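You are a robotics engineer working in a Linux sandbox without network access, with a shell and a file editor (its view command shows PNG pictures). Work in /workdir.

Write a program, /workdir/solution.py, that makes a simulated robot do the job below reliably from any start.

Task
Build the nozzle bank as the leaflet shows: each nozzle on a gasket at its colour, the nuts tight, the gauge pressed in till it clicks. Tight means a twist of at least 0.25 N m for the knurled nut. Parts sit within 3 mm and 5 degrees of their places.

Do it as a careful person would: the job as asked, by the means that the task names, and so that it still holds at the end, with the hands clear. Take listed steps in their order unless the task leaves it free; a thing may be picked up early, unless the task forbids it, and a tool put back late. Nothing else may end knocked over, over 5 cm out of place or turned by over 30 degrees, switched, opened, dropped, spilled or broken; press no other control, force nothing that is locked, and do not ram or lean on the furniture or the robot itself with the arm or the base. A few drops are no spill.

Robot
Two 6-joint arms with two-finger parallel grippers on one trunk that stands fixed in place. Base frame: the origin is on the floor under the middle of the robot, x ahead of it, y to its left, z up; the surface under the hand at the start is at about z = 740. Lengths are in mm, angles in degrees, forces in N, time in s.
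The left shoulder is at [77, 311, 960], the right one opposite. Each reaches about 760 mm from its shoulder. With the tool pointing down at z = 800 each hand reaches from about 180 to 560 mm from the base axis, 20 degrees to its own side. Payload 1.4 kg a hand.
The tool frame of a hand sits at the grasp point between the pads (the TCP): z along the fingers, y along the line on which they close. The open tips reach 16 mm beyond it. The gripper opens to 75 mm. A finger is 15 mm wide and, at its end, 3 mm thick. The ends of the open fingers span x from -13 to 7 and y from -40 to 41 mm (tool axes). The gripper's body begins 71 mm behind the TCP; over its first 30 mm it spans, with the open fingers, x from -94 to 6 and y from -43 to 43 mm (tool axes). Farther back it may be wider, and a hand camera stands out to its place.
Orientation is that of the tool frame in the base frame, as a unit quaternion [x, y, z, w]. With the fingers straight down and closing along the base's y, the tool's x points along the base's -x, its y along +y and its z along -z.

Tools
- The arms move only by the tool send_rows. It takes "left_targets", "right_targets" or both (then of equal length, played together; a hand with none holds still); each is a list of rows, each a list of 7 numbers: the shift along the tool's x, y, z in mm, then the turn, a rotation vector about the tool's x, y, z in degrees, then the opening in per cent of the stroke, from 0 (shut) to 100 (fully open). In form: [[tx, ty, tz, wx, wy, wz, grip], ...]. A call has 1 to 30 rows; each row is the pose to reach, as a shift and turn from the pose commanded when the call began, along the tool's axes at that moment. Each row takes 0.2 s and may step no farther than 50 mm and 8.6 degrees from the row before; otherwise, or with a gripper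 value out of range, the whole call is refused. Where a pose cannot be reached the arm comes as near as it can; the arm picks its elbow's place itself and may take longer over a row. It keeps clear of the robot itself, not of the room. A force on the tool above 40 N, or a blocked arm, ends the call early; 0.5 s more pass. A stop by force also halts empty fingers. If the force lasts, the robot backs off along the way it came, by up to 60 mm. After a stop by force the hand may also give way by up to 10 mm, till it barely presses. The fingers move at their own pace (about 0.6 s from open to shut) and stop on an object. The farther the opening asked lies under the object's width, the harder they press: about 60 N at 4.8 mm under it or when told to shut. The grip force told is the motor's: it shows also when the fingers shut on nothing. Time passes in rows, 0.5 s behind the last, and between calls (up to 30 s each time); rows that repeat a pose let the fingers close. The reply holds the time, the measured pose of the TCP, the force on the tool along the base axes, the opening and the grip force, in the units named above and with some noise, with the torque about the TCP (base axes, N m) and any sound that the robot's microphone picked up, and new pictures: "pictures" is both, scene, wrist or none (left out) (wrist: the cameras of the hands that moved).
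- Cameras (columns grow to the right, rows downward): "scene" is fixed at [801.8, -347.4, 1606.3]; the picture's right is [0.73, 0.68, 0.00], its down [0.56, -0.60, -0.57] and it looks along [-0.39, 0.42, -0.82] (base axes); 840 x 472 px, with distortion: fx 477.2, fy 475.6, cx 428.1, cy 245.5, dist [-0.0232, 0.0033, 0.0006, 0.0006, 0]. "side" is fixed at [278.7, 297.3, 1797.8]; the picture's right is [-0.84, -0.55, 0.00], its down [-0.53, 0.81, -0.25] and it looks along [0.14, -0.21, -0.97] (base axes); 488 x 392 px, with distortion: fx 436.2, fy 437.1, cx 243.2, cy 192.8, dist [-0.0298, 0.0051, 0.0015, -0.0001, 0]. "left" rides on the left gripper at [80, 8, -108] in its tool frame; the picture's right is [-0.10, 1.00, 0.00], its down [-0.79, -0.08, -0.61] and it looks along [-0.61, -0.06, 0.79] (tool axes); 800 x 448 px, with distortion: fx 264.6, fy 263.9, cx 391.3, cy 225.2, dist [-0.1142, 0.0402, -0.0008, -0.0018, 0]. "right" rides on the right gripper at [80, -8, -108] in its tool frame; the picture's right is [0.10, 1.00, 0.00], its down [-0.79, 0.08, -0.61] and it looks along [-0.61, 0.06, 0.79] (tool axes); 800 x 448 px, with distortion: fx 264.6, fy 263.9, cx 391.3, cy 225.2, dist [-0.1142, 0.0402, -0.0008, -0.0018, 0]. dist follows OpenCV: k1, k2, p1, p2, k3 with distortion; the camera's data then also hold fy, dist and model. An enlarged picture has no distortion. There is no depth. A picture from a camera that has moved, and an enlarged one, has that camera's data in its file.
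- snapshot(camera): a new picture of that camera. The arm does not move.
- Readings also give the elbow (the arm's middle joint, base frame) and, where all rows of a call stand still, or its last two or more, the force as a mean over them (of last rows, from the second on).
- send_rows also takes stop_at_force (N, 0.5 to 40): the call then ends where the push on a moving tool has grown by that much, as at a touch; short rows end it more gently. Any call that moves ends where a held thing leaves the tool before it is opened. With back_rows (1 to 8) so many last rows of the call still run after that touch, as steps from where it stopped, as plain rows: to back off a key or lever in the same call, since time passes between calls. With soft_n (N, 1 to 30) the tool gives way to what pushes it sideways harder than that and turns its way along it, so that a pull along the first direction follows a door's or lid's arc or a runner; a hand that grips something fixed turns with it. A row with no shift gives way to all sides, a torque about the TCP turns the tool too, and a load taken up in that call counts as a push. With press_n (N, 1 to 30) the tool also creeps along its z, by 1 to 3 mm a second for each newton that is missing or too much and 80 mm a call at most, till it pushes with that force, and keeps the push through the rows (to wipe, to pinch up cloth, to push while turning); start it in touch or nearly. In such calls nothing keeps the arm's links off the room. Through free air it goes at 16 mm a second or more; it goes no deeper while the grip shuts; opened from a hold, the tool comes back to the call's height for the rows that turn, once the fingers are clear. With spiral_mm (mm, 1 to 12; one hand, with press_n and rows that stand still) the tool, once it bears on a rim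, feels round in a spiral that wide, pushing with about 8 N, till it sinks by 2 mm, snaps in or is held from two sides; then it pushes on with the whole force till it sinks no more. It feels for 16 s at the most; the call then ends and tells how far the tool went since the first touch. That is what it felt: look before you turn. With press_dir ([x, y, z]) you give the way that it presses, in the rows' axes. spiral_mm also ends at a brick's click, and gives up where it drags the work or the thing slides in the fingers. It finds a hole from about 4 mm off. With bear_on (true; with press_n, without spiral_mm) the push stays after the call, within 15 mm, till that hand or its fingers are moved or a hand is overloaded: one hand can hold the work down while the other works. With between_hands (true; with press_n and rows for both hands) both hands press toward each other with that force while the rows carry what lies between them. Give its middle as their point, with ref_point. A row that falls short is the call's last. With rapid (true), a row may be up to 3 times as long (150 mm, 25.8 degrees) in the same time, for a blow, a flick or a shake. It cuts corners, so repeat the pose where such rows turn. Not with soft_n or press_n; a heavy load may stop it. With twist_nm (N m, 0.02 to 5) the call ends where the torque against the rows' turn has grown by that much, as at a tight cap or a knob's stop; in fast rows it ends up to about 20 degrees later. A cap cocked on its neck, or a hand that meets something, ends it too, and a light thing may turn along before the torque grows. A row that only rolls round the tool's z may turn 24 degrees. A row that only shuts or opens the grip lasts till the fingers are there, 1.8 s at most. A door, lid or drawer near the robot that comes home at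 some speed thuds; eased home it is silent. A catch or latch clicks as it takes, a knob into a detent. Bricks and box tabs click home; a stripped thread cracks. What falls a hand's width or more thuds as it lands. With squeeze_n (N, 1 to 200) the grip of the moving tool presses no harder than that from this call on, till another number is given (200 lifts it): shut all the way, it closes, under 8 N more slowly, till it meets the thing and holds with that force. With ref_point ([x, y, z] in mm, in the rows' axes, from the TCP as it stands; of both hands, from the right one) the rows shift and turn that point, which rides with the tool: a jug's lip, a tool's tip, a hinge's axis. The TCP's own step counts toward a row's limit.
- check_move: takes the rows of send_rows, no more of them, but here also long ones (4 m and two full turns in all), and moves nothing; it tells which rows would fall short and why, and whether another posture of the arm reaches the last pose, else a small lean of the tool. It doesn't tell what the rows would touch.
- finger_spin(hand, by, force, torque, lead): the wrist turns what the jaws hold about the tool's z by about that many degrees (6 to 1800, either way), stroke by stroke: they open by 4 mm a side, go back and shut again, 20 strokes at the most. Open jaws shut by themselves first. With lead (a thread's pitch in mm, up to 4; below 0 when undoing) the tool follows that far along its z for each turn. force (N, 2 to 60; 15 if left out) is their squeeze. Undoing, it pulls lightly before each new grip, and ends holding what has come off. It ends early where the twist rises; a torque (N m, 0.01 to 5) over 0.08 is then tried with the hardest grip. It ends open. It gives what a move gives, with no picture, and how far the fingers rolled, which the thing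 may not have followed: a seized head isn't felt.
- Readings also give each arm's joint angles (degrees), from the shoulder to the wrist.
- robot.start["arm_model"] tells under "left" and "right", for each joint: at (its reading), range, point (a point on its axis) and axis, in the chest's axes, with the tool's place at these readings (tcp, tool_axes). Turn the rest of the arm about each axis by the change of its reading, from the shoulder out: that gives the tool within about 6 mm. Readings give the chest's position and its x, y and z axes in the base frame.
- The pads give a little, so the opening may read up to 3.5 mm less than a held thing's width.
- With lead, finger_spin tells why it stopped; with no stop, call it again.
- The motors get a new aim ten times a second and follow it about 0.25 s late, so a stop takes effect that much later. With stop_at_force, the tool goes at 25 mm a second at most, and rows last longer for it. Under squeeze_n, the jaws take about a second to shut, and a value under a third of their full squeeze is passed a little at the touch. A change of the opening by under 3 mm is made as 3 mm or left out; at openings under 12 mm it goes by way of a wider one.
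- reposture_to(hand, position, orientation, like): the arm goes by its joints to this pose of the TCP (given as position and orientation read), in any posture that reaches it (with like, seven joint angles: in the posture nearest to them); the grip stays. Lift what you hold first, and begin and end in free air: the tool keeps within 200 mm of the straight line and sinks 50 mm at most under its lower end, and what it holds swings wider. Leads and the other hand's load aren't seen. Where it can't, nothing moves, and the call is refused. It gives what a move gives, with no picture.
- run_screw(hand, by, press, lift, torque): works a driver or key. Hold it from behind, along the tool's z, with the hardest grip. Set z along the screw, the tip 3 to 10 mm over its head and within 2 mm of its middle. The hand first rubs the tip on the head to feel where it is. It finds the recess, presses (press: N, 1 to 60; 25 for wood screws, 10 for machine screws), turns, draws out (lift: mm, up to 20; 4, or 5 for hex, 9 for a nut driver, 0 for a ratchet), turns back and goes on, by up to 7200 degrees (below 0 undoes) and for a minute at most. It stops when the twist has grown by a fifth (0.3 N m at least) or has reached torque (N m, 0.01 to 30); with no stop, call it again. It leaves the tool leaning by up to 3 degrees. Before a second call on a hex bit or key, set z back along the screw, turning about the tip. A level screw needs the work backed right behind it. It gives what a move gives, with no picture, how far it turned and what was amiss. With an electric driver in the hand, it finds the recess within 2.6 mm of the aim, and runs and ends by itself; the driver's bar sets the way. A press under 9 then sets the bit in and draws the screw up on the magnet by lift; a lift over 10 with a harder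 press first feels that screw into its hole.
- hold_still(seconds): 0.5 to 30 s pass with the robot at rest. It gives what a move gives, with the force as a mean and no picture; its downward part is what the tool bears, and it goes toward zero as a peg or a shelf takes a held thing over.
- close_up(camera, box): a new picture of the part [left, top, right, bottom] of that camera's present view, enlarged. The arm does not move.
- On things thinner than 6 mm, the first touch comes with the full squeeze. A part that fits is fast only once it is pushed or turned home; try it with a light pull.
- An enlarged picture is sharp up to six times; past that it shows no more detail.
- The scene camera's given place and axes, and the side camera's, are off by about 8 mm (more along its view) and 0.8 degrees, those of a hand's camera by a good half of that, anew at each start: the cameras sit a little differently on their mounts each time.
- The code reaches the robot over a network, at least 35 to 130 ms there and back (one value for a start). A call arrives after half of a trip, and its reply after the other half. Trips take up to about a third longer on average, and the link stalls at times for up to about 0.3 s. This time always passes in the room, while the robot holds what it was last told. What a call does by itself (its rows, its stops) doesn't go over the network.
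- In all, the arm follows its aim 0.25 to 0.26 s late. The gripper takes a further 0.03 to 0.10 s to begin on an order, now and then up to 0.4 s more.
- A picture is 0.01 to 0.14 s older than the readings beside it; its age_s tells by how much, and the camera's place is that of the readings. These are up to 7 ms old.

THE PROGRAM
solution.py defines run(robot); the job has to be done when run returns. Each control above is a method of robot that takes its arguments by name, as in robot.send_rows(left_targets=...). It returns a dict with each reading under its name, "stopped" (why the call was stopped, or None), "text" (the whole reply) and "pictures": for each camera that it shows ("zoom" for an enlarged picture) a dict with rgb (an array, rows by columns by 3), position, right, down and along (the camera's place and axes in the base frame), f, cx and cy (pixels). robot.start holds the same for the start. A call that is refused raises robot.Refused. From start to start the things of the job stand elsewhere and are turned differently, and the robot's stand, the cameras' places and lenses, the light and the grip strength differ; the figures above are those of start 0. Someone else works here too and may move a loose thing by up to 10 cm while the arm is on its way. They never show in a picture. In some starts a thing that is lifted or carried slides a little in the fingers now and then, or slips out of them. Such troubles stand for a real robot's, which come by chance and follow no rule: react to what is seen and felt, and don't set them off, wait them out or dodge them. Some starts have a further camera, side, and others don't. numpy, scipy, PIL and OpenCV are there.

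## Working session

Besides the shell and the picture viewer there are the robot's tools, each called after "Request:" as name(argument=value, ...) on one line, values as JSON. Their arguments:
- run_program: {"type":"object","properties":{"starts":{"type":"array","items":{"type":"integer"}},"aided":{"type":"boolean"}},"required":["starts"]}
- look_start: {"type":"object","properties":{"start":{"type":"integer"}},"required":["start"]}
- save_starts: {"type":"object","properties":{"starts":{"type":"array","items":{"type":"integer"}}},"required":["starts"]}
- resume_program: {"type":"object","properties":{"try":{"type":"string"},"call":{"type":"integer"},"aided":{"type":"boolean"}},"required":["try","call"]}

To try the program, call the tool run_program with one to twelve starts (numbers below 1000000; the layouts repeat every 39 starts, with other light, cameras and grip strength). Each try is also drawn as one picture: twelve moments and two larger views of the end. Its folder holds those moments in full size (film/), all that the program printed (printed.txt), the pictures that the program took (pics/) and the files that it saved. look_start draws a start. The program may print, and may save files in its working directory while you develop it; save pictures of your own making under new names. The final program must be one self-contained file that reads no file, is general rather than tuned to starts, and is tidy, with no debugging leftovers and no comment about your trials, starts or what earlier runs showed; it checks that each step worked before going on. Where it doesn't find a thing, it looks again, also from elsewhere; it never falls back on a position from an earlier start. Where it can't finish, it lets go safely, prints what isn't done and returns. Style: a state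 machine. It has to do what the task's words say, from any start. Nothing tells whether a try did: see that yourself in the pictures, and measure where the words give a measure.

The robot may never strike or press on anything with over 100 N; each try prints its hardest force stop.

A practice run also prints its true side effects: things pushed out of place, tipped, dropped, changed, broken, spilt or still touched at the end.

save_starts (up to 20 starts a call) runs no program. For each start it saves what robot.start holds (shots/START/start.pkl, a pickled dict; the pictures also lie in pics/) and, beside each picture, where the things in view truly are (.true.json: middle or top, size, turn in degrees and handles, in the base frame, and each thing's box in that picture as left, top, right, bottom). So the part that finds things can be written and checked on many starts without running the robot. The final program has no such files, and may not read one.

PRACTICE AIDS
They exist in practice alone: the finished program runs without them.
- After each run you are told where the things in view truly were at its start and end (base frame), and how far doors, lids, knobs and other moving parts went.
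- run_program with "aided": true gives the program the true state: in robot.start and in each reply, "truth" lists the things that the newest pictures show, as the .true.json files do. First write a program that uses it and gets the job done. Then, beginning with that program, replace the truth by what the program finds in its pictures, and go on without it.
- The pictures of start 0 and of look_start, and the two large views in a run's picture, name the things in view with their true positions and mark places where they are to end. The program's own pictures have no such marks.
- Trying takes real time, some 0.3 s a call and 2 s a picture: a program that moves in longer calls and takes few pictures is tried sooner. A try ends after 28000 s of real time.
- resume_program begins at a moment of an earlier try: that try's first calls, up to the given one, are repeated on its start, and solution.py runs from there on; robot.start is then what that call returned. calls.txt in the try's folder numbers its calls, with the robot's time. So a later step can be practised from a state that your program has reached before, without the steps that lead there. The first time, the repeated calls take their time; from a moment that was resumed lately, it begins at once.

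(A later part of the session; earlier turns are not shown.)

```bash
cd /workdir; cat src/g_plan.py
```

```text
# ---------------------------------------------------------------------------- planning

LOOK_BACK = 45   # how far back along the fingers a hand stands to look at its work
SPIN_LEAN = 10   # the tilt that keeps the fingers' wide ends off the next nozzle while a nut is turned
BLIND_LEAN = -36  # the camera looks along a part's axis here, and cannot tell how it is tilted
BLOCK_WEIGHT = 15.0
MOST_DROOP = 15  # degrees that a load may bend the arm before the robot takes it for blocked


class Seat:
    """A part's place on the block, by three heights of its underside.

    At entry it meets its guide, under caught it can only go on, and at height it is home.
    Play is the width within which the guide takes it.
    """

    MEASURES = {GASKET: (SPIGOT_TOP, 57, BOSS_TOP, 1.2), NUT: (96, 53, 47.5, 1.5), GAUGE: (SOCKET_TOP, 46, 38, 2.6)}

    def __init__(self, port, shape):
        self.port, self.x = port, PORT_X.get(port, SOCKET_X)
        self.entry, self.caught, self.height, self.play = self.MEASURES.get(shape, (SPIGOT_TOP, 57, 53.7, 1.8))

    def pose(self, block, height=None):
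        return block.pose @ Pose([self.x, PORT_Y, self.height if height is None else height])


class Holds:
    """The ways for an arm to have its fingers round a thing at a pose, each with a cost."""

    def __init__(self, world, arm, thing, pose, rise=22, leans=None):
        self.world, self.arm, self.thing, grip = world, arm, thing, thing.grip
        if thing.shape is not BLOCK:
            pose = Pose(pose.p, about(Z, azimuth(pose.axis)) @ about(Y, pose.tilt))
        leans, spins = grid(leans or grip.leans, range(0, 360, 10)).T
        tools = pose @ grip.in_hand(leans, spins).inverse()
        wrist = tools.p + tools.R @ [-44, 0, -180] - arm.base
        roll = wrap(azimuth(tools.R[..., 1]) - 90 - azimuth(wrist))
        keep = (tools.tilt > 117) & (abs(tools.R[:, 2, 1]) < 0.42) & (abs(roll) < 125) & (norm(wrist) < 620)
        self.leans, self.spins, self.tools = leans[keep], spins[keep], tools[keep]
        self.costs, self.links = np.zeros(keep.sum()), np.zeros((keep.sum(), 6))
        self.demand(lambda tools: tools.shifted(rise * Z))
        self.demand(lambda tools: tools.shifted(-LOOK_BACK * tools.axis))
        self.demand(lambda tools: tools)
        if len(self):
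            lowest = self.tools(hand_shape(round(grip.width)).fingers)
            sunk = (world.ground(lowest) - lowest[..., 2]).max(1)
            self.costs += (180 - self.tools.tilt) / 25 + 3 * abs(self.tools.R[:, 2, 1]) + sunk.clip(0)
            self.costs += 3 * (abs(self.leans - BLIND_LEAN) < 20) + self.stretch(500)
            self.keep(sunk < 4.5)

    def __len__(self):
        return len(self.costs)

    def stretch(self, easy):
        """A cost for reaching farther than is easy, where the arm sticks and jumps most."""
        reach = norm((self.tools.p - self.arm.base)[:, :2])
        return ((reach - easy).clip(0) / 40) ** 2 + ((50 - self.links[:, 2]).clip(0) / 16) ** 2

    def keep(self, chosen):
        for name in ("leans", "spins", "tools", "costs", "links"):
            setattr(self, name, getattr(self, name)[chosen])

    def demand(self, moved):
        """Keeps the holds for which the arm reaches the moved tool poses with room to spare."""
        grip = self.thing.grip
        if len(self):
            room = self.world.clearance(moved(self.tools), grip.opening, self.thing, give=grip.give)
            self.costs += np.clip(1 - room / 10, 0, 1) ** 2
            self.keep(room > 0)
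        if len(self):
            self.links, reached = self.arm.solve(moved(self.tools), self.links if self.links.any() else None)
            self.costs += self.arm.strain(self.links)
            self.keep(reached & self.arm.clears_itself(self.links, grip.opening))


# One move of a thing: the arm, and the tool at both ends. A part may end on a seat; the block is held at a port.
Transfer = namedtuple("Transfer", "arm take put cost seat port", defaults=(None, "blue"))


class Planner:
    def __init__(self, world, arms):
        self.world, self.arms = world, arms
        self.shoulder_limit = 20.0   # N m that a shoulder is asked to bear

    def holds(self, part, pose, rise=22):
        """For each arm, its holds on the part if that stood at the pose."""
        home, part.pose = part.pose, pose
        found = [Holds(self.world, arm, part, pose, rise) for arm in self.arms]
        part.pose = home
        return found

    def holds_at(self, part, seat):
        """The holds at a seat. Those that look across the block, not along it, cost less."""
        block = self.world.block
        found = self.holds(part, seat.pose(block), seat.entry - seat.height + 20)
        for holds in found:
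            holds.costs += abs(holds.tools.R[..., 0] @ block.pose.R[:, 0]) + holds.stretch(460)
        return found

    @staticmethod
    def pair(takes, puts, slack, seat=None):
        """The cheapest transfer whose leans at both ends differ by no more than the slack."""
        found = []
        for a, b in zip(takes, puts):
            gaps = abs(wrap(a.leans[:, None] - b.leans))
            costs = np.where(gaps <= slack, a.costs[:, None] + b.costs + gaps / 4, np.inf)
            if np.isfinite(costs).any():
                k, n = np.unravel_index(costs.argmin(), costs.shape)
                found.append(Transfer(a.arm, a.tools[k], b.tools[n], costs[k, n], seat))
        return min(found, key=lambda transfer: transfer.cost, default=None)

    def free_spots(self, part, avoid=()):
        """Open, level places in easy reach and well apart, the best first."""
        spots = grid(np.arange(290, 521, 15), np.arange(-480, 481, 15), [755])
        others = [t for t in self.world.things([part, self.world.board]) + list(avoid)]
        stands = self.world.board.pose([*BoardShape.POSTS, BoardShape.HOLDER])
        gaps = [t.shape.distance(t.pose.inverse()(spots)) - 15 * (t.shape is BLOCK) for t in others]
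        gaps = np.min(gaps + [norm(spots - stand) - 13 for stand in stands], 0)
        reach = np.min([norm((spots - arm.base)[:, :2]) for arm in self.arms], 0)
        level_ground = self.world.ground(spots, 38) == self.world.ground(spots, -30)
        costs = 3 * (90 - gaps).clip(0) + 2 * (abs(reach - 350) - 50).clip(0) + 0.4 * norm(spots - part.middle)
        chosen = []
        for k in np.argsort(costs):
            if gaps[k] > 45 and level_ground[k] and all(norm(spots[k] - spot) > 75 for spot in chosen):
                chosen.append(spots[k])
        return chosen[:12]

    def next_transfer(self, part, seat, avoid=()):
        """Brings the part to its seat, or to a better stand first; with no seat, out of the way."""
        takes = self.holds(part, part.pose)
        if not any(map(len, takes)):
            return None
        goal = self.holds_at(part, seat) if seat else None
        direct = self.pair(takes, goal, 0, seat) if seat else None
        if direct and direct.cost < 9:
            return direct
        slack = 0 if part.shape is GAUGE else 13
        spots, stands = self.free_spots(part, avoid), []
        for spot in spots:
            stands.append(self.holds(part, self.world.rest(part.shape, spot)))
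            first = self.pair(takes, stands[-1], slack)
            second = self.pair(stands[-1], goal, 0) if seat else first
            if first and second and (not direct or max(first.cost, second.cost) < direct.cost - 1.5):
                return first
        if direct or part.pose.tilt < 30:
            return direct
        for spot, tilt, towards in product(spots[:4], part.shape.rests[1:], range(0, 360, 45)):
            lying = self.holds(part, self.world.rest(part.shape, spot, tilt, towards))
            first = self.pair(takes, lying, 13)
            if first and (not seat or any(self.pair(lying, stand, slack) for stand in stands)):
                return first
        return None

    def spin(self, nut):
        """The best stroke for a nut on its port: the arm, the tool at its start, and its angle."""
        strokes = []
        for arm in self.arms:
            holds = Holds(self.world, arm, nut, Pose(nut.pose.p - 3 * Z), leans=[SPIN_LEAN])
            holds.keep(abs(holds.links[:, 5]) < 108)
            holds.keep(np.argsort(-wrap(holds.tools.yaw - 180 - azimuth(nut.pose.p - arm.base))))
            for run in np.split(np.arange(len(holds)), 1 + np.flatnonzero(abs(wrap(np.diff(holds.spins))) > 11)):
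                if len(run) > 4:
                    span = 10 * (len(run) - 1)
                    strokes.append((span / (3 + holds.costs[run].mean()), arm, holds.tools[run[0]], span))
        return max(strokes, key=lambda stroke: stroke[0])[1:] if strokes else None

    def lookout(self, port):
        """The arm and the tool pose that show a port best."""
        holds = self.holds_at(Thing("nut", NUT), Seat(port, NUT))
        found = self.pair(holds, holds, 0)
        return found and (found.arm, found.take.shifted(15 * Z - LOOK_BACK * found.take.axis))

    def put_away(self, arm):
        """A tool pose at which the arm can stand or lay what it holds on the bench."""
        part = arm.held
        lean = azimuth(-part.in_hand.axis[[2, 0]])
        for tilt, spot in product(part.shape.rests, self.free_spots(part)):
            for towards in range(0, 360 if tilt % 180 else 1, 90):
                holds = Holds(self.world, arm, part, self.world.rest(part.shape, spot, tilt, towards), leans=[lean])
                if len(holds):
                    return holds.tools[holds.costs.argmin()]
        return None

    # The block.

    def in_reach(self, poses, spare=0):
        """How hard these poses of the block are to work at; infinite where a nut cannot be spun."""
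        ports = poses([[x, PORT_Y, 0] for x in (*PORT_X.values(), SOCKET_X)])
        reach = np.array([norm((ports - arm.base)[..., :2]) for arm in self.arms])
        near_beam = ports[..., 0] - self.world.fixtures[0].middle[0]
        fine = (reach.min(0)[..., :4].max(-1) < 465 - spare) & (near_beam.min(-1) > 85 + spare)
        costs = (reach - 500).clip(0).sum((0, -1)) / 120 + (140 - near_beam).clip(0).sum(-1) / 70
        return np.where(fine, costs, np.inf)

    def block_is_handy(self):
        pose, built_on = self.world.block.pose, any(nozzle.port for nozzle in self.world.nozzles)
        return built_on or pose.tilt < 2 and np.isfinite(self.in_reach(pose))

    def stations(self):
        """Places for the block on the table before the board, the best first, with the parts in the way."""
        block, parts = self.world.block, self.world.loose()
        quarter = 90 * np.sign(block.pose.yaw)
        x, y, yaw = grid(np.arange(260, 400, 8), np.arange(-140, 141, 14), quarter + np.arange(-32, 33, 8)).T
        poses = Pose(np.c_[x, y, np.full(len(x), TABLE_Z)], about(Z, yaw))
        corners = self.world.board.pose.inverse()(poses(grid([-163, 184], [-32, 32], [0])))[..., 0]
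        costs = self.in_reach(poses, 12) + abs(wrap(yaw - block.pose.yaw)) / 40
        costs[(corners.max(1) > -BoardShape.HALF[0] - 14) | (corners.min(1) < TABLE_FRONT + 15)] = np.inf
        gaps = BLOCK.distance(poses.inverse()([p.middle for p in parts])) - [p.shape.reach for p in parts]
        weights = np.array([9 if p.shape is GAUGE else 4 for p in parts])
        costs += (np.where(gaps < 16, 1, 0.4 * (1 - gaps / 45).clip(0)) * weights).sum(1)
        return [(poses[k], list(compress(parts, gaps[k] < 16)))
                for k in np.argsort(costs)[:25] if np.isfinite(costs[k])]

    def carry_height(self, station):
        """How high the block's underside must be on its way to a station."""
        start, hull = self.world.block.pose, BLOCK.hull[BLOCK.hull[:, 2] < 8]
        way = start.moved(np.linspace(0, 1, 16)[:, None] * station.minus(start))(hull).reshape(-1, 3)
        below = [p for p in self.world.loose() if norm((way - p.middle)[:, :2]).min() < p.shape.reach + 45]
        return max([BOARD_Z + 20] + [p.pose(p.shape.hull)[:, 2].max() for p in below]) + 28

    def block_holds(self, arm, pose, port="blue"):
        """The holds on the block by one of its bosses."""
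        block = self.world.block
        block.grip = BOSS_GRIPS[port]
        holds = Holds(self.world, arm, block, pose, 4)
        holds.costs += (45 - holds.links[:, 2]).clip(0) / 12
        return holds

    def block_transfer(self, station):
        """The best way to carry the block to a station, if it is near enough to be lifted.

        It tips in the fingers where its weight has a long lever about the line on which they close.
        """
        block, height, found = self.world.block, self.carry_height(station), []
        move = station @ block.pose.inverse()
        for arm in self.arms:
            holds = self.block_holds(arm, block.pose)
            spare = self.shoulder_limit - arm.chain.torques(holds.links, BLOCK_WEIGHT)[:, 1]
            lever = abs(np.cross(holds.tools.R[..., 1], block.pose(block.grip.point) - block.middle)[:, 2])
            holds.costs += 2 * (1 - spare).clip(0) + (lever - 4).clip(0) / 2 + (holds.leans - 24).clip(0) / 6
            holds.keep((spare > 0) & (lever < 7.5) & (holds.leans < 34) & (arm.droop(holds.links, BLOCK_WEIGHT) < MOST_DROOP))
            holds.demand(lambda tools: tools.shifted((height - block.pose.p[2]) * Z))
            holds.keep(holds.links[:, 2] > 42)
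            holds.demand(lambda tools: (move @ tools).shifted((height - TABLE_Z) * Z))
            holds.demand(lambda tools: (move @ tools).shifted(-15 * X))
            if len(holds):
                k = holds.costs.argmin()
                found.append(Transfer(arm, holds.tools[k], move @ holds.tools[k], holds.costs[k]))
        return min(found, key=lambda transfer: transfer.cost, default=None)

    def carries(self):
        """Ways to carry the block to a station, the best first: the transfer, the place, and the parts in the way."""
        return ((self.block_transfer(station), station, blockers) for station, blockers in self.stations())

    def slides(self):
        """The same for sliding the block nearer to an arm. Drawn by an outer boss, it swings round its far end."""
        world, start, ports = self.world, self.world.block.pose, list(PORT_X)
        efforts = [min(self.block_holds(arm, start, port).costs.min(initial=np.inf) for arm in self.arms) for port in ports]
        options = grid(range(len(ports)), np.arange(-150, 1, 10), np.arange(-180, 181, 20), [0])
        chosen, shifts = options[:, 0].astype(int), options[:, 1:]
        x = np.array(list(PORT_X.values()))[chosen]
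        swings = np.degrees(shifts @ start.R[:, 1] / (x + 162 * np.sign(x))) * (abs(x) > 20)
        steps = np.c_[shifts, np.outer(swings, Z)][:, None] * np.linspace(0.2, 1, 5)[:, None]
        ways = start.moved(steps, start(np.outer(x, X))[:, None])
        ends, ways = ways[:, -1], ways.inverse()

        def gaps(point):
            return BLOCK.distance(apply(ways.R, point) + ways.p).min(1)

        reach = np.min([norm((ends.p - arm.base)[:, :2]) for arm in self.arms], 0)
        askew = abs(wrap(2 * (world.board.pose.yaw + 90 - ends.yaw))) / 2
        costs = (reach - 500).clip(0) / 10 + norm(shifts) / 60 + askew / 12 + (swings / 18) ** 2
        costs += np.array(efforts)[chosen] / 3 + abs(x) / 100
        costs[reach > min(norm((start.p - arm.base)[:2]) for arm in self.arms) - 14] = np.inf
        for stand in world.board.pose([*BoardShape.POSTS, BoardShape.HOLDER]):
            costs[gaps(stand) < min(27, BLOCK.distance(start.inverse()(stand)))] = np.inf
        costs[world.ground(ends.p, -45) != world.ground(start.p)] = np.inf
        parts = world.loose()
        blocked = np.array([gaps(part.middle) < part.shape.reach + 8 for part in parts]).T
        costs += 3 * blocked.sum(1)
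        return ((self.block_slide(ends[k], ports[chosen[k]]), ends[k], list(compress(parts, blocked[k])))
                for k in np.argsort(costs)[:25] if np.isfinite(costs[k]))

    def block_slide(self, end, port):
        """The best way to slide the block to a place by one of its bosses."""
        block, found = self.world.block, []
        move = end @ block.pose.inverse()
        for arm in self.arms:
            holds = self.block_holds(arm, block.pose, port)
            holds.demand(lambda tools: move @ tools)
            if len(holds):
                k = holds.costs.argmin()
                found.append(Transfer(arm, holds.tools[k], move @ holds.tools[k], holds.costs[k], port=port))
        return min(found, key=lambda transfer: transfer.cost, default=None)
```

```bash
cd /workdir; cat src/h_skills.py
```

```text
# ---------------------------------------------------------------------------- skills

# Where a hand looks from, for the left arm: x, y, z, yaw, tilt and opening.
SURVEY = [(330, 330, 950, -5, 0, 75), (280, 250, 915, -20, -20, 50), (400, 440, 900, 5, 5, 30),
          (520, 380, 920, -10, 22, 70), (470, 260, 900, -40, 25, 60), (330, 90, 890, -50, -10, 40),
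          (420, 60, 900, -20, 20, 75), (330, -40, 890, -20, 12, 55), (310, 200, 890, 35, -8, 35)]
SURVEY_SHIFTS = [(0, 0, 0, 0, 0, 0), (-15, 45, 0, 25, -8, 0), (15, -25, 5, -25, 4, 0)]
PARK = (270, 460, 980, 35, 0)
NUT_PITCH, NUT_DOWN = 2.0, 41.5      # the thread's lead, and the height of a nut that is screwed down
SNUG, TIGHT = 0.21, 0.50             # torque readings, which include some 0.1 N m of the wrist's friction
CORNERS = grid([-1, 1], [-1, 1], [-1, 1])


class Lost(Setback):
    """A thing is not where it was thought to be."""


class Hand:
    """What one arm can do at the bench."""

    def __init__(self, arm, world):
        self.arm, self.world, self.parked = arm, world, False

    def go(self, tool):
        links, reached = self.arm.solve(tool)
        if not reached:
            raise Setback(f"the {self.arm.name} arm does not reach that far")
        self.parked = False
        self.world.travel(self.arm, links)

    def post(self, x, y, z, yaw, tilt):
        return Pose([x, self.arm.side * y, z], tool_axes(self.arm.side * yaw, tilt))

    def park(self):
        if not self.parked:
            self.go(self.post(*PARK))
            self.parked = True

    # Looking.

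    def survey(self, round_number):
        """Views of this arm's side of the bench; the first ones also calibrate the arm."""
        shots = []
        for *place, opening in np.add(SURVEY, SURVEY_SHIFTS[round_number % len(SURVEY_SHIFTS)]):
            tool = self.post(*place)
            if self.arm.solve(tool)[1] and self.world.clearance(tool, 75) > 12:
                self.arm.grip = opening / 0.75
                self.go(tool)
                shots.append(self.arm.shoot())
        if len(self.arm.sightings) < 5:
            self.calibrate(shots)
        return [self.arm.view_of(shot) for shot in shots]

    def calibrate(self, shots):
        arm, board = self.arm, self.world.board.pose
        arm.find_mount(shots)
        for shot in shots:
            view, count = arm.view_of(shot), len(arm.sightings)
            spread = np.array([15, 15, 10, 3, 3, 4]) * (1 if count == 0 else 0.4 if count < 3 else 0.2)
            matcher = Matcher([Sight(view, STOCKED_BOARD, [(BEAM, Pose())])], view.camera.p)
            fit = matcher.find([board], spread, 500 if count else 2500, 3)
            if fit.score > 0.55 and fit.shown > (0.15 if count else 0.5):
                arm.calibrate(shot, board @ fit.pose.inverse() @ view.camera, fit.information)
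        if len(arm.sightings) < 5:
            raise Lost(f"the {arm.name} camera has not found the board")

    def covers(self, thing):
        held = self.arm.held
        return self.world.covers([thing]) + ([(held.shape, self.arm.tool @ held.in_hand)] if held else [])

    def find_block(self, views, spread=2.5):
        block = self.world.block
        matcher = Matcher([Sight(view, BLOCK, self.covers(block)) for view in views])
        lean = 0.25 if block.pose.tilt < 1.5 else 2
        fit = matcher.find([block.pose], [spread, spread, 1.5, lean, lean, 0.4 * spread], int(160 * spread))
        if fit.score < FOUND - 0.07:
            raise Lost("the block is not where it was")
        self.world.place_block(fit.pose)

    def find_loose(self, part):
        """Looks at a loose part once more."""
        matcher = Matcher([Sight(self.arm.look().crop(part.middle, 50), part.shape, self.covers(part))])
        lean = 1.5 if self.world.at_rest(part.shape, part.pose) else 6
        spin = 6 * (20 < part.pose.tilt < 160)
        fit = matcher.find([part.pose], [4, 4, 0.25 * lean + 0.5, lean, lean, spin])
        if fit.score < FOUND - 0.1:
            self.world.doubts.append(part.middle)
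            raise Lost(f"the {part.name} is not where it was")
        rest = self.world.at_rest(part.shape, fit.pose)
        part.pose = matcher.refine(rest, rest, np.array([3, 3, 0.1, 0.1, 0.1, spin])).pose if rest else fit.pose

    def find_in_hand(self, view):
        """Finds where the held thing sits in the fingers now, and tells whether it did."""
        thing = self.arm.held
        sight = Sight(view.within(self.arm.tool), thing.shape)
        pivot = thing.in_hand(thing.grip.point)
        guesses = [thing.in_hand.moved(np.r_[0, 0, 0, roll * Y], pivot) for roll in (0, -18, 18)]
        fit = Matcher([sight], pivot).find(guesses, [3, 0.5, 3, 2, 7, 2], 600, 3)
        if fit.score > FOUND - 0.07:
            thing.in_hand = fit.pose
        return fit.score > FOUND - 0.07

    def look_closely(self, *places):
        """A view and an enlarged one of some places on or over the block."""
        wide = self.arm.look()
        return wide, self.arm.zoom(np.vstack([place + 25 * CORNERS for place in places]))

    def inspect(self, port, suspects):
        """Notes which of the suspects, the lowest first, sit on a port as they should.

        What lies under a part that is fast cannot have moved; what lies over a gap has to come off.
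        """
        block = self.world.block
        for part in suspects:
            part.port, part.pose = port, part.pose if part.port else Seat(port, part.shape).pose(block)
        middle = Seat(port, NUT).pose(block, 62).p
        wide, close = self.look_closely(middle)
        self.find_block([wide, close.crop(middle, 60)])
        for part in reversed(suspects):
            covered = part.shape is GASKET and any(other.pose is not None for other in suspects[1:])
            if not covered and not self.sits(part, close) and not suspects[-1].fast:
                part.pose, part.port = self.find_cocked(part, close), None
        for lower, upper in zip(suspects, suspects[1:]):
            upper.port = lower.port and upper.port

    def sits(self, part, view):
        """Whether the view shows a part on its port, level and at the right height."""
        block, seat = self.world.block, Seat(part.port, part.shape)
        matcher = Matcher([Sight(view.crop(part.middle, 42, 4), part.shape, self.covers(part))])
        guess = seat.pose(block, 44.5 if part.shape is NUT else None)
        fit = matcher.find([guess], [0.25, 0.25, 3, 1.5, 1.5, 0])
        off = seat.pose(block).inverse() @ fit.pose
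        low, high = {GASKET: (-1.8, 6), NUT: (-9, 5), GAUGE: (-4, 6)}.get(part.shape, (-3, 4.5))
        if fit.score < FOUND - 0.04 or norm(off.p[:2]) > 2.2 or off.tilt > 6 or not low < off.p[2] < high:
            return False
        height = seat.height
        if part.shape is NUT:
            height = np.clip(height + off.p[2], NUT_DOWN, height)
            part.fast &= height < NUT_DOWN + 4.7
        part.pose = seat.pose(block, height)
        return True

    def find_cocked(self, part, view):
        """The pose of a part that hangs askew on its port, if it does."""
        block, seat = self.world.block, Seat(part.port, part.shape)
        view = view.crop(seat.pose(block, seat.entry)(part.shape.middle), 50)
        guesses = [seat.pose(block, height) @ Pose(R=turn(tilt * heading(towards)))
                   for height in np.arange(seat.entry, seat.height, -12) - 3
                   for tilt, towards in [(0, 0), *product([20], range(0, 360, 60))]]
        fit = Matcher([Sight(view, part.shape, self.covers(part))]).find(guesses, [2, 2, 2.5, 7, 7, 0], 400, 4)
        off = seat.pose(block).inverse() @ fit.pose
        bare_boss = part.shape is GASKET and off.tilt < 8
        return fit.pose if fit.score > FOUND and norm(off.p[:2]) < 10 and off.p[2] > 1.5 and not bare_boss else None

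    # Taking and letting go.

    def tool_for(self, pose, like):
        """The tool pose, close to another, that has the held thing stand at a pose."""
        in_hand = self.arm.held.in_hand
        axes = swing(like.R @ in_hand.axis, pose.axis) @ like.R
        return Pose(pose.p - axes @ in_hand.p, axes)

    def holding(self):
        held = self.arm.held
        return bool(held) and self.arm.grip == 0 and -4 < self.arm.opening - held.grip.width < 3.5

    def check_hold(self):
        if not self.holding():
            raise Lost(f"the {self.arm.held.name} is not in the fingers")

    def reach_round(self, thing, tool):
        """Brings the open fingers round a thing, after a last look at it."""
        arm, grip, planned = self.arm, thing.grip, thing.pose
        way_in = tool.shifted(-np.outer([0, 0.3, 0.6, 1], LOOK_BACK * tool.axis))
        roomy = self.world.clearance(way_in, grip.opening + 12, thing, give=grip.give).min() > 3
        arm.grip = (grip.opening + 12 * roomy) / 0.75
        self.go(way_in[-1])
        if thing.shape is BLOCK or thing.port:
            self.find_block([arm.look()])
        else:
            self.find_loose(thing)
        if norm(thing.pose(grip.point) - planned(grip.point)) > 12 or angle(planned.axis, thing.pose.axis) > 14:
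            raise Setback(f"the {thing.name} stands a little differently")
        axes = swing(planned.axis, thing.pose.axis) @ tool.R
        tool = aim = Pose(thing.pose(grip.point) - axes @ grip.pad, axes)
        for leeway in (0, 1, 2):
            arm.settle(tool.shifted(-grip.above * tool.axis), -12 * tool.axis, 1.1, grip.pad)
            arm.slide(aim, 4)
            miss = tool(grip.pad) - arm.tool(grip.pad)
            if (abs(miss @ axes) - leeway < [3, 3.5, 3]).all():
                return tool
            aim = aim.shifted(np.clip(0.6 * miss, -3, 3))
        raise Lost(f"the fingers do not get round the {thing.name}")

    def take(self, thing, tool):
        arm, grip = self.arm, thing.grip
        self.reach_round(thing, tool)
        arm.set_opening(0, squeeze_n=grip.squeeze)
        in_hand = arm.tool.inverse() @ thing.pose
        thing.in_hand = in_hand.shifted(-in_hand(grip.point)[1] * Y)
        arm.held, thing.port = thing, None
        self.check_hold()

    def pick(self, part, tool):
        """Takes a part up, at first with a light pull. A gauge that stays in its port is pressed home."""
        arm, port = self.arm, part.port
        on_block = self.world.room(part.pose.p[None], [self.world.block]) < 8
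        self.take(part, tool)
        start, way_out = arm.tool, self.world.way_out(part)
        arm.slide(start.shifted(LIGHT_PULL * Z), 5)
        self.check_hold()
        if on_block and arm.tool.p[2] < start.p[2] + 6:
            arm.slide(start, 5)
            if port:
                self.press()
            self.let_go()
            part.port, part.fast = port, bool(port)
            raise Lost(f"the {part.name} does not come up")
        if way_out > LIGHT_PULL:
            arm.slide(start.shifted(way_out * Z), 5)

    def let_go(self):
        arm, thing = self.arm, self.arm.held
        pose = arm.tool @ thing.in_hand
        if thing.shape is BLOCK:
            self.world.place_block(self.world.grounded(BLOCK, level(*pose.p, pose.yaw)))
        else:
            thing.pose = pose if self.holding() else None
        thing.in_hand, arm.held, arm.load = None, None, 0.0
        arm.set_opening(thing.grip.opening)

    def step_back(self):
        tool = self.arm.tool
        self.arm.slide(tool.shifted(-LOOK_BACK * tool.axis), 6)

    def set_down(self, tool):
        """Stands or lays the held part on the bench, with the tool about at that pose."""
        arm, part = self.arm, self.arm.held
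        self.go(tool.shifted(22 * Z))
        self.check_hold()
        self.find_in_hand(arm.look().crop((arm.tool @ part.in_hand)(part.shape.middle), 45))
        pose = tool @ part.in_hand
        if pose.tilt < 25:
            upright = self.tool_for(Pose(pose.p), tool)
            tool = upright if arm.solve(upright)[1] and self.world.clearance(upright, arm.opening) > 0 else tool
            pose = tool @ part.in_hand
        arm.slide(tool.shifted(self.world.grounded(part.shape, pose).p - pose.p - 3 * Z), 3, hold=2)
        self.let_go()
        self.step_back()
        tilt = min(part.shape.rests, key=lambda rest: abs(rest - part.pose.tilt))
        part.pose = self.world.rest(part.shape, part.middle, tilt, azimuth(part.pose.axis))
        self.find_loose(part)

    # Work on the block.

    def insert(self, seat, like):
        """Lowers the held part over its guide, if need be at spots all round; tells whether it is caught."""
        arm, part, block = self.arm, self.arm.held, self.world.block
        self.go(self.tool_for(seat.pose(block, seat.entry + 16), like))
        self.check_hold()
        held, place = (arm.tool @ part.in_hand)(part.shape.middle), seat.pose(block).p
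        wide, close = self.look_closely(held, place)
        if not self.find_in_hand(close.crop(held, 40, 4)):
            raise Setback(f"the {part.name} does not sit in the fingers as it should")
        self.find_block([wide, close.crop(place, 60)])
        over, home = (self.tool_for(seat.pose(block, height), like)
                      for height in (seat.entry + 4, seat.height + 0.6 * part.grip.give - 1))
        for offset in (0, *seat.play * heading([0, 180, 60, 240, 120, 300])):
            arm.settle(over.shifted(offset), 12 * Z, 0.65, part.in_hand.p)
            arm.slide(home.shifted(offset), 3)
            if self.height_on_block() <= seat.caught:
                return True
        arm.slide(over.shifted(12 * Z), 5)
        return False

    def height_on_block(self):
        return (self.world.block.pose.inverse() @ self.arm.tool @ self.arm.held.in_hand).p[2]

    def seat_part(self, seat, like):
        arm, part = self.arm, self.arm.held
        arm.heard = ""
        if not any(self.insert(seat, like) for _ in range(2)):
            raise Setback(f"the {part.name} does not go on")
        part.fast = part.shape is GAUGE and self.press()
        self.let_go()
        self.step_back()
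        self.check_port(seat.port, part)

    def check_port(self, port, newcomer=None):
        suspects = [part for part in self.world.parts if part.port == port or part is newcomer]
        self.inspect(port, suspects)
        for part in suspects:
            if not part.port:
                raise (Lost if part.pose is None else Setback)(f"the {part.name} does not sit on its place")

    def press(self):
        """Pushes the held gauge down, harder and harder, and tells whether it clicked."""
        arm, force = self.arm, 0
        with suppress(Setback):
            goal = arm.straight(arm.tool.shifted(-3 * Z), 5)[-1]
            while force < 32 and not self.clicked():
                arm.follow([goal] * 5, -np.linspace(force, force + 8, 6)[1:, None] * Z)
                force += 8
            arm.follow([arm.links] * 6, -np.linspace(force, 0, 7)[1:, None] * Z)
        return self.clicked()

    def clicked(self):
        return "snap" in self.arm.heard or "click" in self.arm.heard

    def swung(self, tool, nut, first, last):
        """Link angles that take the tool round the nut, from one clockwise turn to another."""
        turns = np.linspace(first, last, int(abs(last - first) / 6.6) + 2)[1:]
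        path, reached = self.arm.solve(tool.moved(np.outer(turns, np.r_[0, 0, 0, -Z]), nut.pose.p))
        if not reached.all():
            raise Setback(f"the {self.arm.name} arm has no room to turn the nut")
        return path

    def stroke(self, nut, ends, squeeze, limit):
        """Turns the nut to one angle after another; tells how far, and whether the twist passed the limit."""
        arm = self.arm
        arm.set_opening(0, squeeze_n=squeeze)
        if abs(arm.opening - GRIPS[NUT].width) > 3:
            raise Setback("the fingers have missed the nut")
        start, turned = arm.tool, 0.0
        for end in ends:
            arm.follow(self.swung(start, nut, turned, end), -3 * Z)
            turned, resists = end, arm.reply[f"{arm.name}_moment"][2] > limit
            if resists:
                break
        arm.set_opening(GRIPS[NUT].opening)
        return turned, resists

    def tighten(self, nut, tool, span):
        """Runs a nut down stroke by stroke, then twists it tight in small steps with the hardest grip."""
        arm, block, seat = self.arm, self.world.block, Seat(nut.port, NUT)
        tool, snug = self.reach_round(nut, tool), False
        for count in range(int(1500 / span) + 6):
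            if snug:
                (turned, nut.fast), snug = self.stroke(nut, np.arange(3, 22, 1.5), 200, TIGHT), False
            else:
                turned, snug = self.stroke(nut, np.linspace(20, span, int(span / 55) + 2), 32, SNUG)
                snug |= count * span > 1250
            if nut.fast:
                break
            sunk = min(turned * NUT_PITCH / 360, (nut.pose.p - seat.pose(block, NUT_DOWN).p)[2])
            nut.pose, tool = nut.pose.shifted(-sunk * Z), tool.shifted(-sunk * Z)
            back = self.swung(tool.shifted(6 * Z), nut, turned, 0)
            arm.follow([*back, *arm.straight(tool, 3.5, back[-1])], learn=True)
        self.step_back()
        self.check_port(nut.port)
        if not nut.fast:
            raise Setback("the nut has not come tight")

    # The block.

    def slide_block(self, tool):
        """Draws the held block over the bench, easing its weight and leaning against its friction."""
        arm = self.arm
        tool = Pose(np.r_[tool.p[:2], arm.tool.p[2]], tool.R)
        start, way = self.world.block.pose, unit(tool.p - arm.tool.p)
        for force in (8, 11, 13):
            path = np.vstack([[arm.links] * 4, arm.straight(tool, 5)])
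            shares = np.minimum(np.arange(1, len(path) + 1) / 4, 1) if force == 8 else np.ones(len(path))
            arm.follow(path, np.outer(shares, 6 * Z + force * way), hold=3)
            self.check_hold()
            if (tool.p - arm.tool.p) @ way < 6:
                break
        self.leave_block()
        if norm(self.world.block.pose.p - start.p) < 6:
            raise Setback("the block does not slide")

    def lift_block(self, height):
        """Takes up the block's weight and raises it, at first only a little, to see that it comes."""
        arm, start = self.arm, self.arm.tool
        goal, arm.load = start.shifted((height - self.world.block.pose.p[2]) * Z), BLOCK_WEIGHT
        path = np.vstack([[arm.links] * 6, arm.straight(start.shifted(28 * Z), 4)])
        arm.follow(path, (np.arange(1, len(path) + 1) / 6 - 1).clip(None, 0)[:, None] * arm.load * Z)
        if arm.tool.p[2] < start.p[2] + 4:
            raise Setback("the block is too heavy at this reach")
        arm.follow(arm.straight(goal, 4, path[-1]))
        self.check_hold()
        self.find_in_hand(arm.look())
        arm.load += np.clip(0.2 * (goal.p - arm.tool.p)[2], 0, 4)

    def carry_block(self, station, like, height):
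        arm = self.arm
        arm.slide(self.tool_for(station.shifted((height - TABLE_Z) * Z), like), 10)
        self.check_hold()
        self.find_in_hand(arm.look())
        upright = self.tool_for(station, like)
        links, reached = arm.solve(upright)
        self.lower_block(upright if reached and arm.clears_itself(links, arm.opening) else like)

    def lower_block(self, tool):
        """Lowers the block, and hands its weight over to the bench before letting go."""
        arm = self.arm
        path = arm.straight(tool.shifted(-3 * Z), 4)
        shares = np.r_[np.zeros(len(path)), np.linspace(0, 1, 8)]
        arm.follow([*path, *[path[-1]] * 8], -shares[:, None] * arm.load * Z)
        self.leave_block()

    def leave_block(self):
        self.let_go()
        self.step_back()
        self.find_block([self.arm.look()], 12)

    def put_down_here(self):
        """Lowers whatever is held straight down, till it rests on something, and lets go."""
        arm, thing = self.arm, self.arm.held
        tool = arm.tool.shifted(-self.world.way_down(thing, arm.tool @ thing.in_hand) * Z)
        if thing.shape is BLOCK:
            return self.lower_block(tool)
        arm.slide(tool, 4)
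        self.let_go()
        self.step_back()
```

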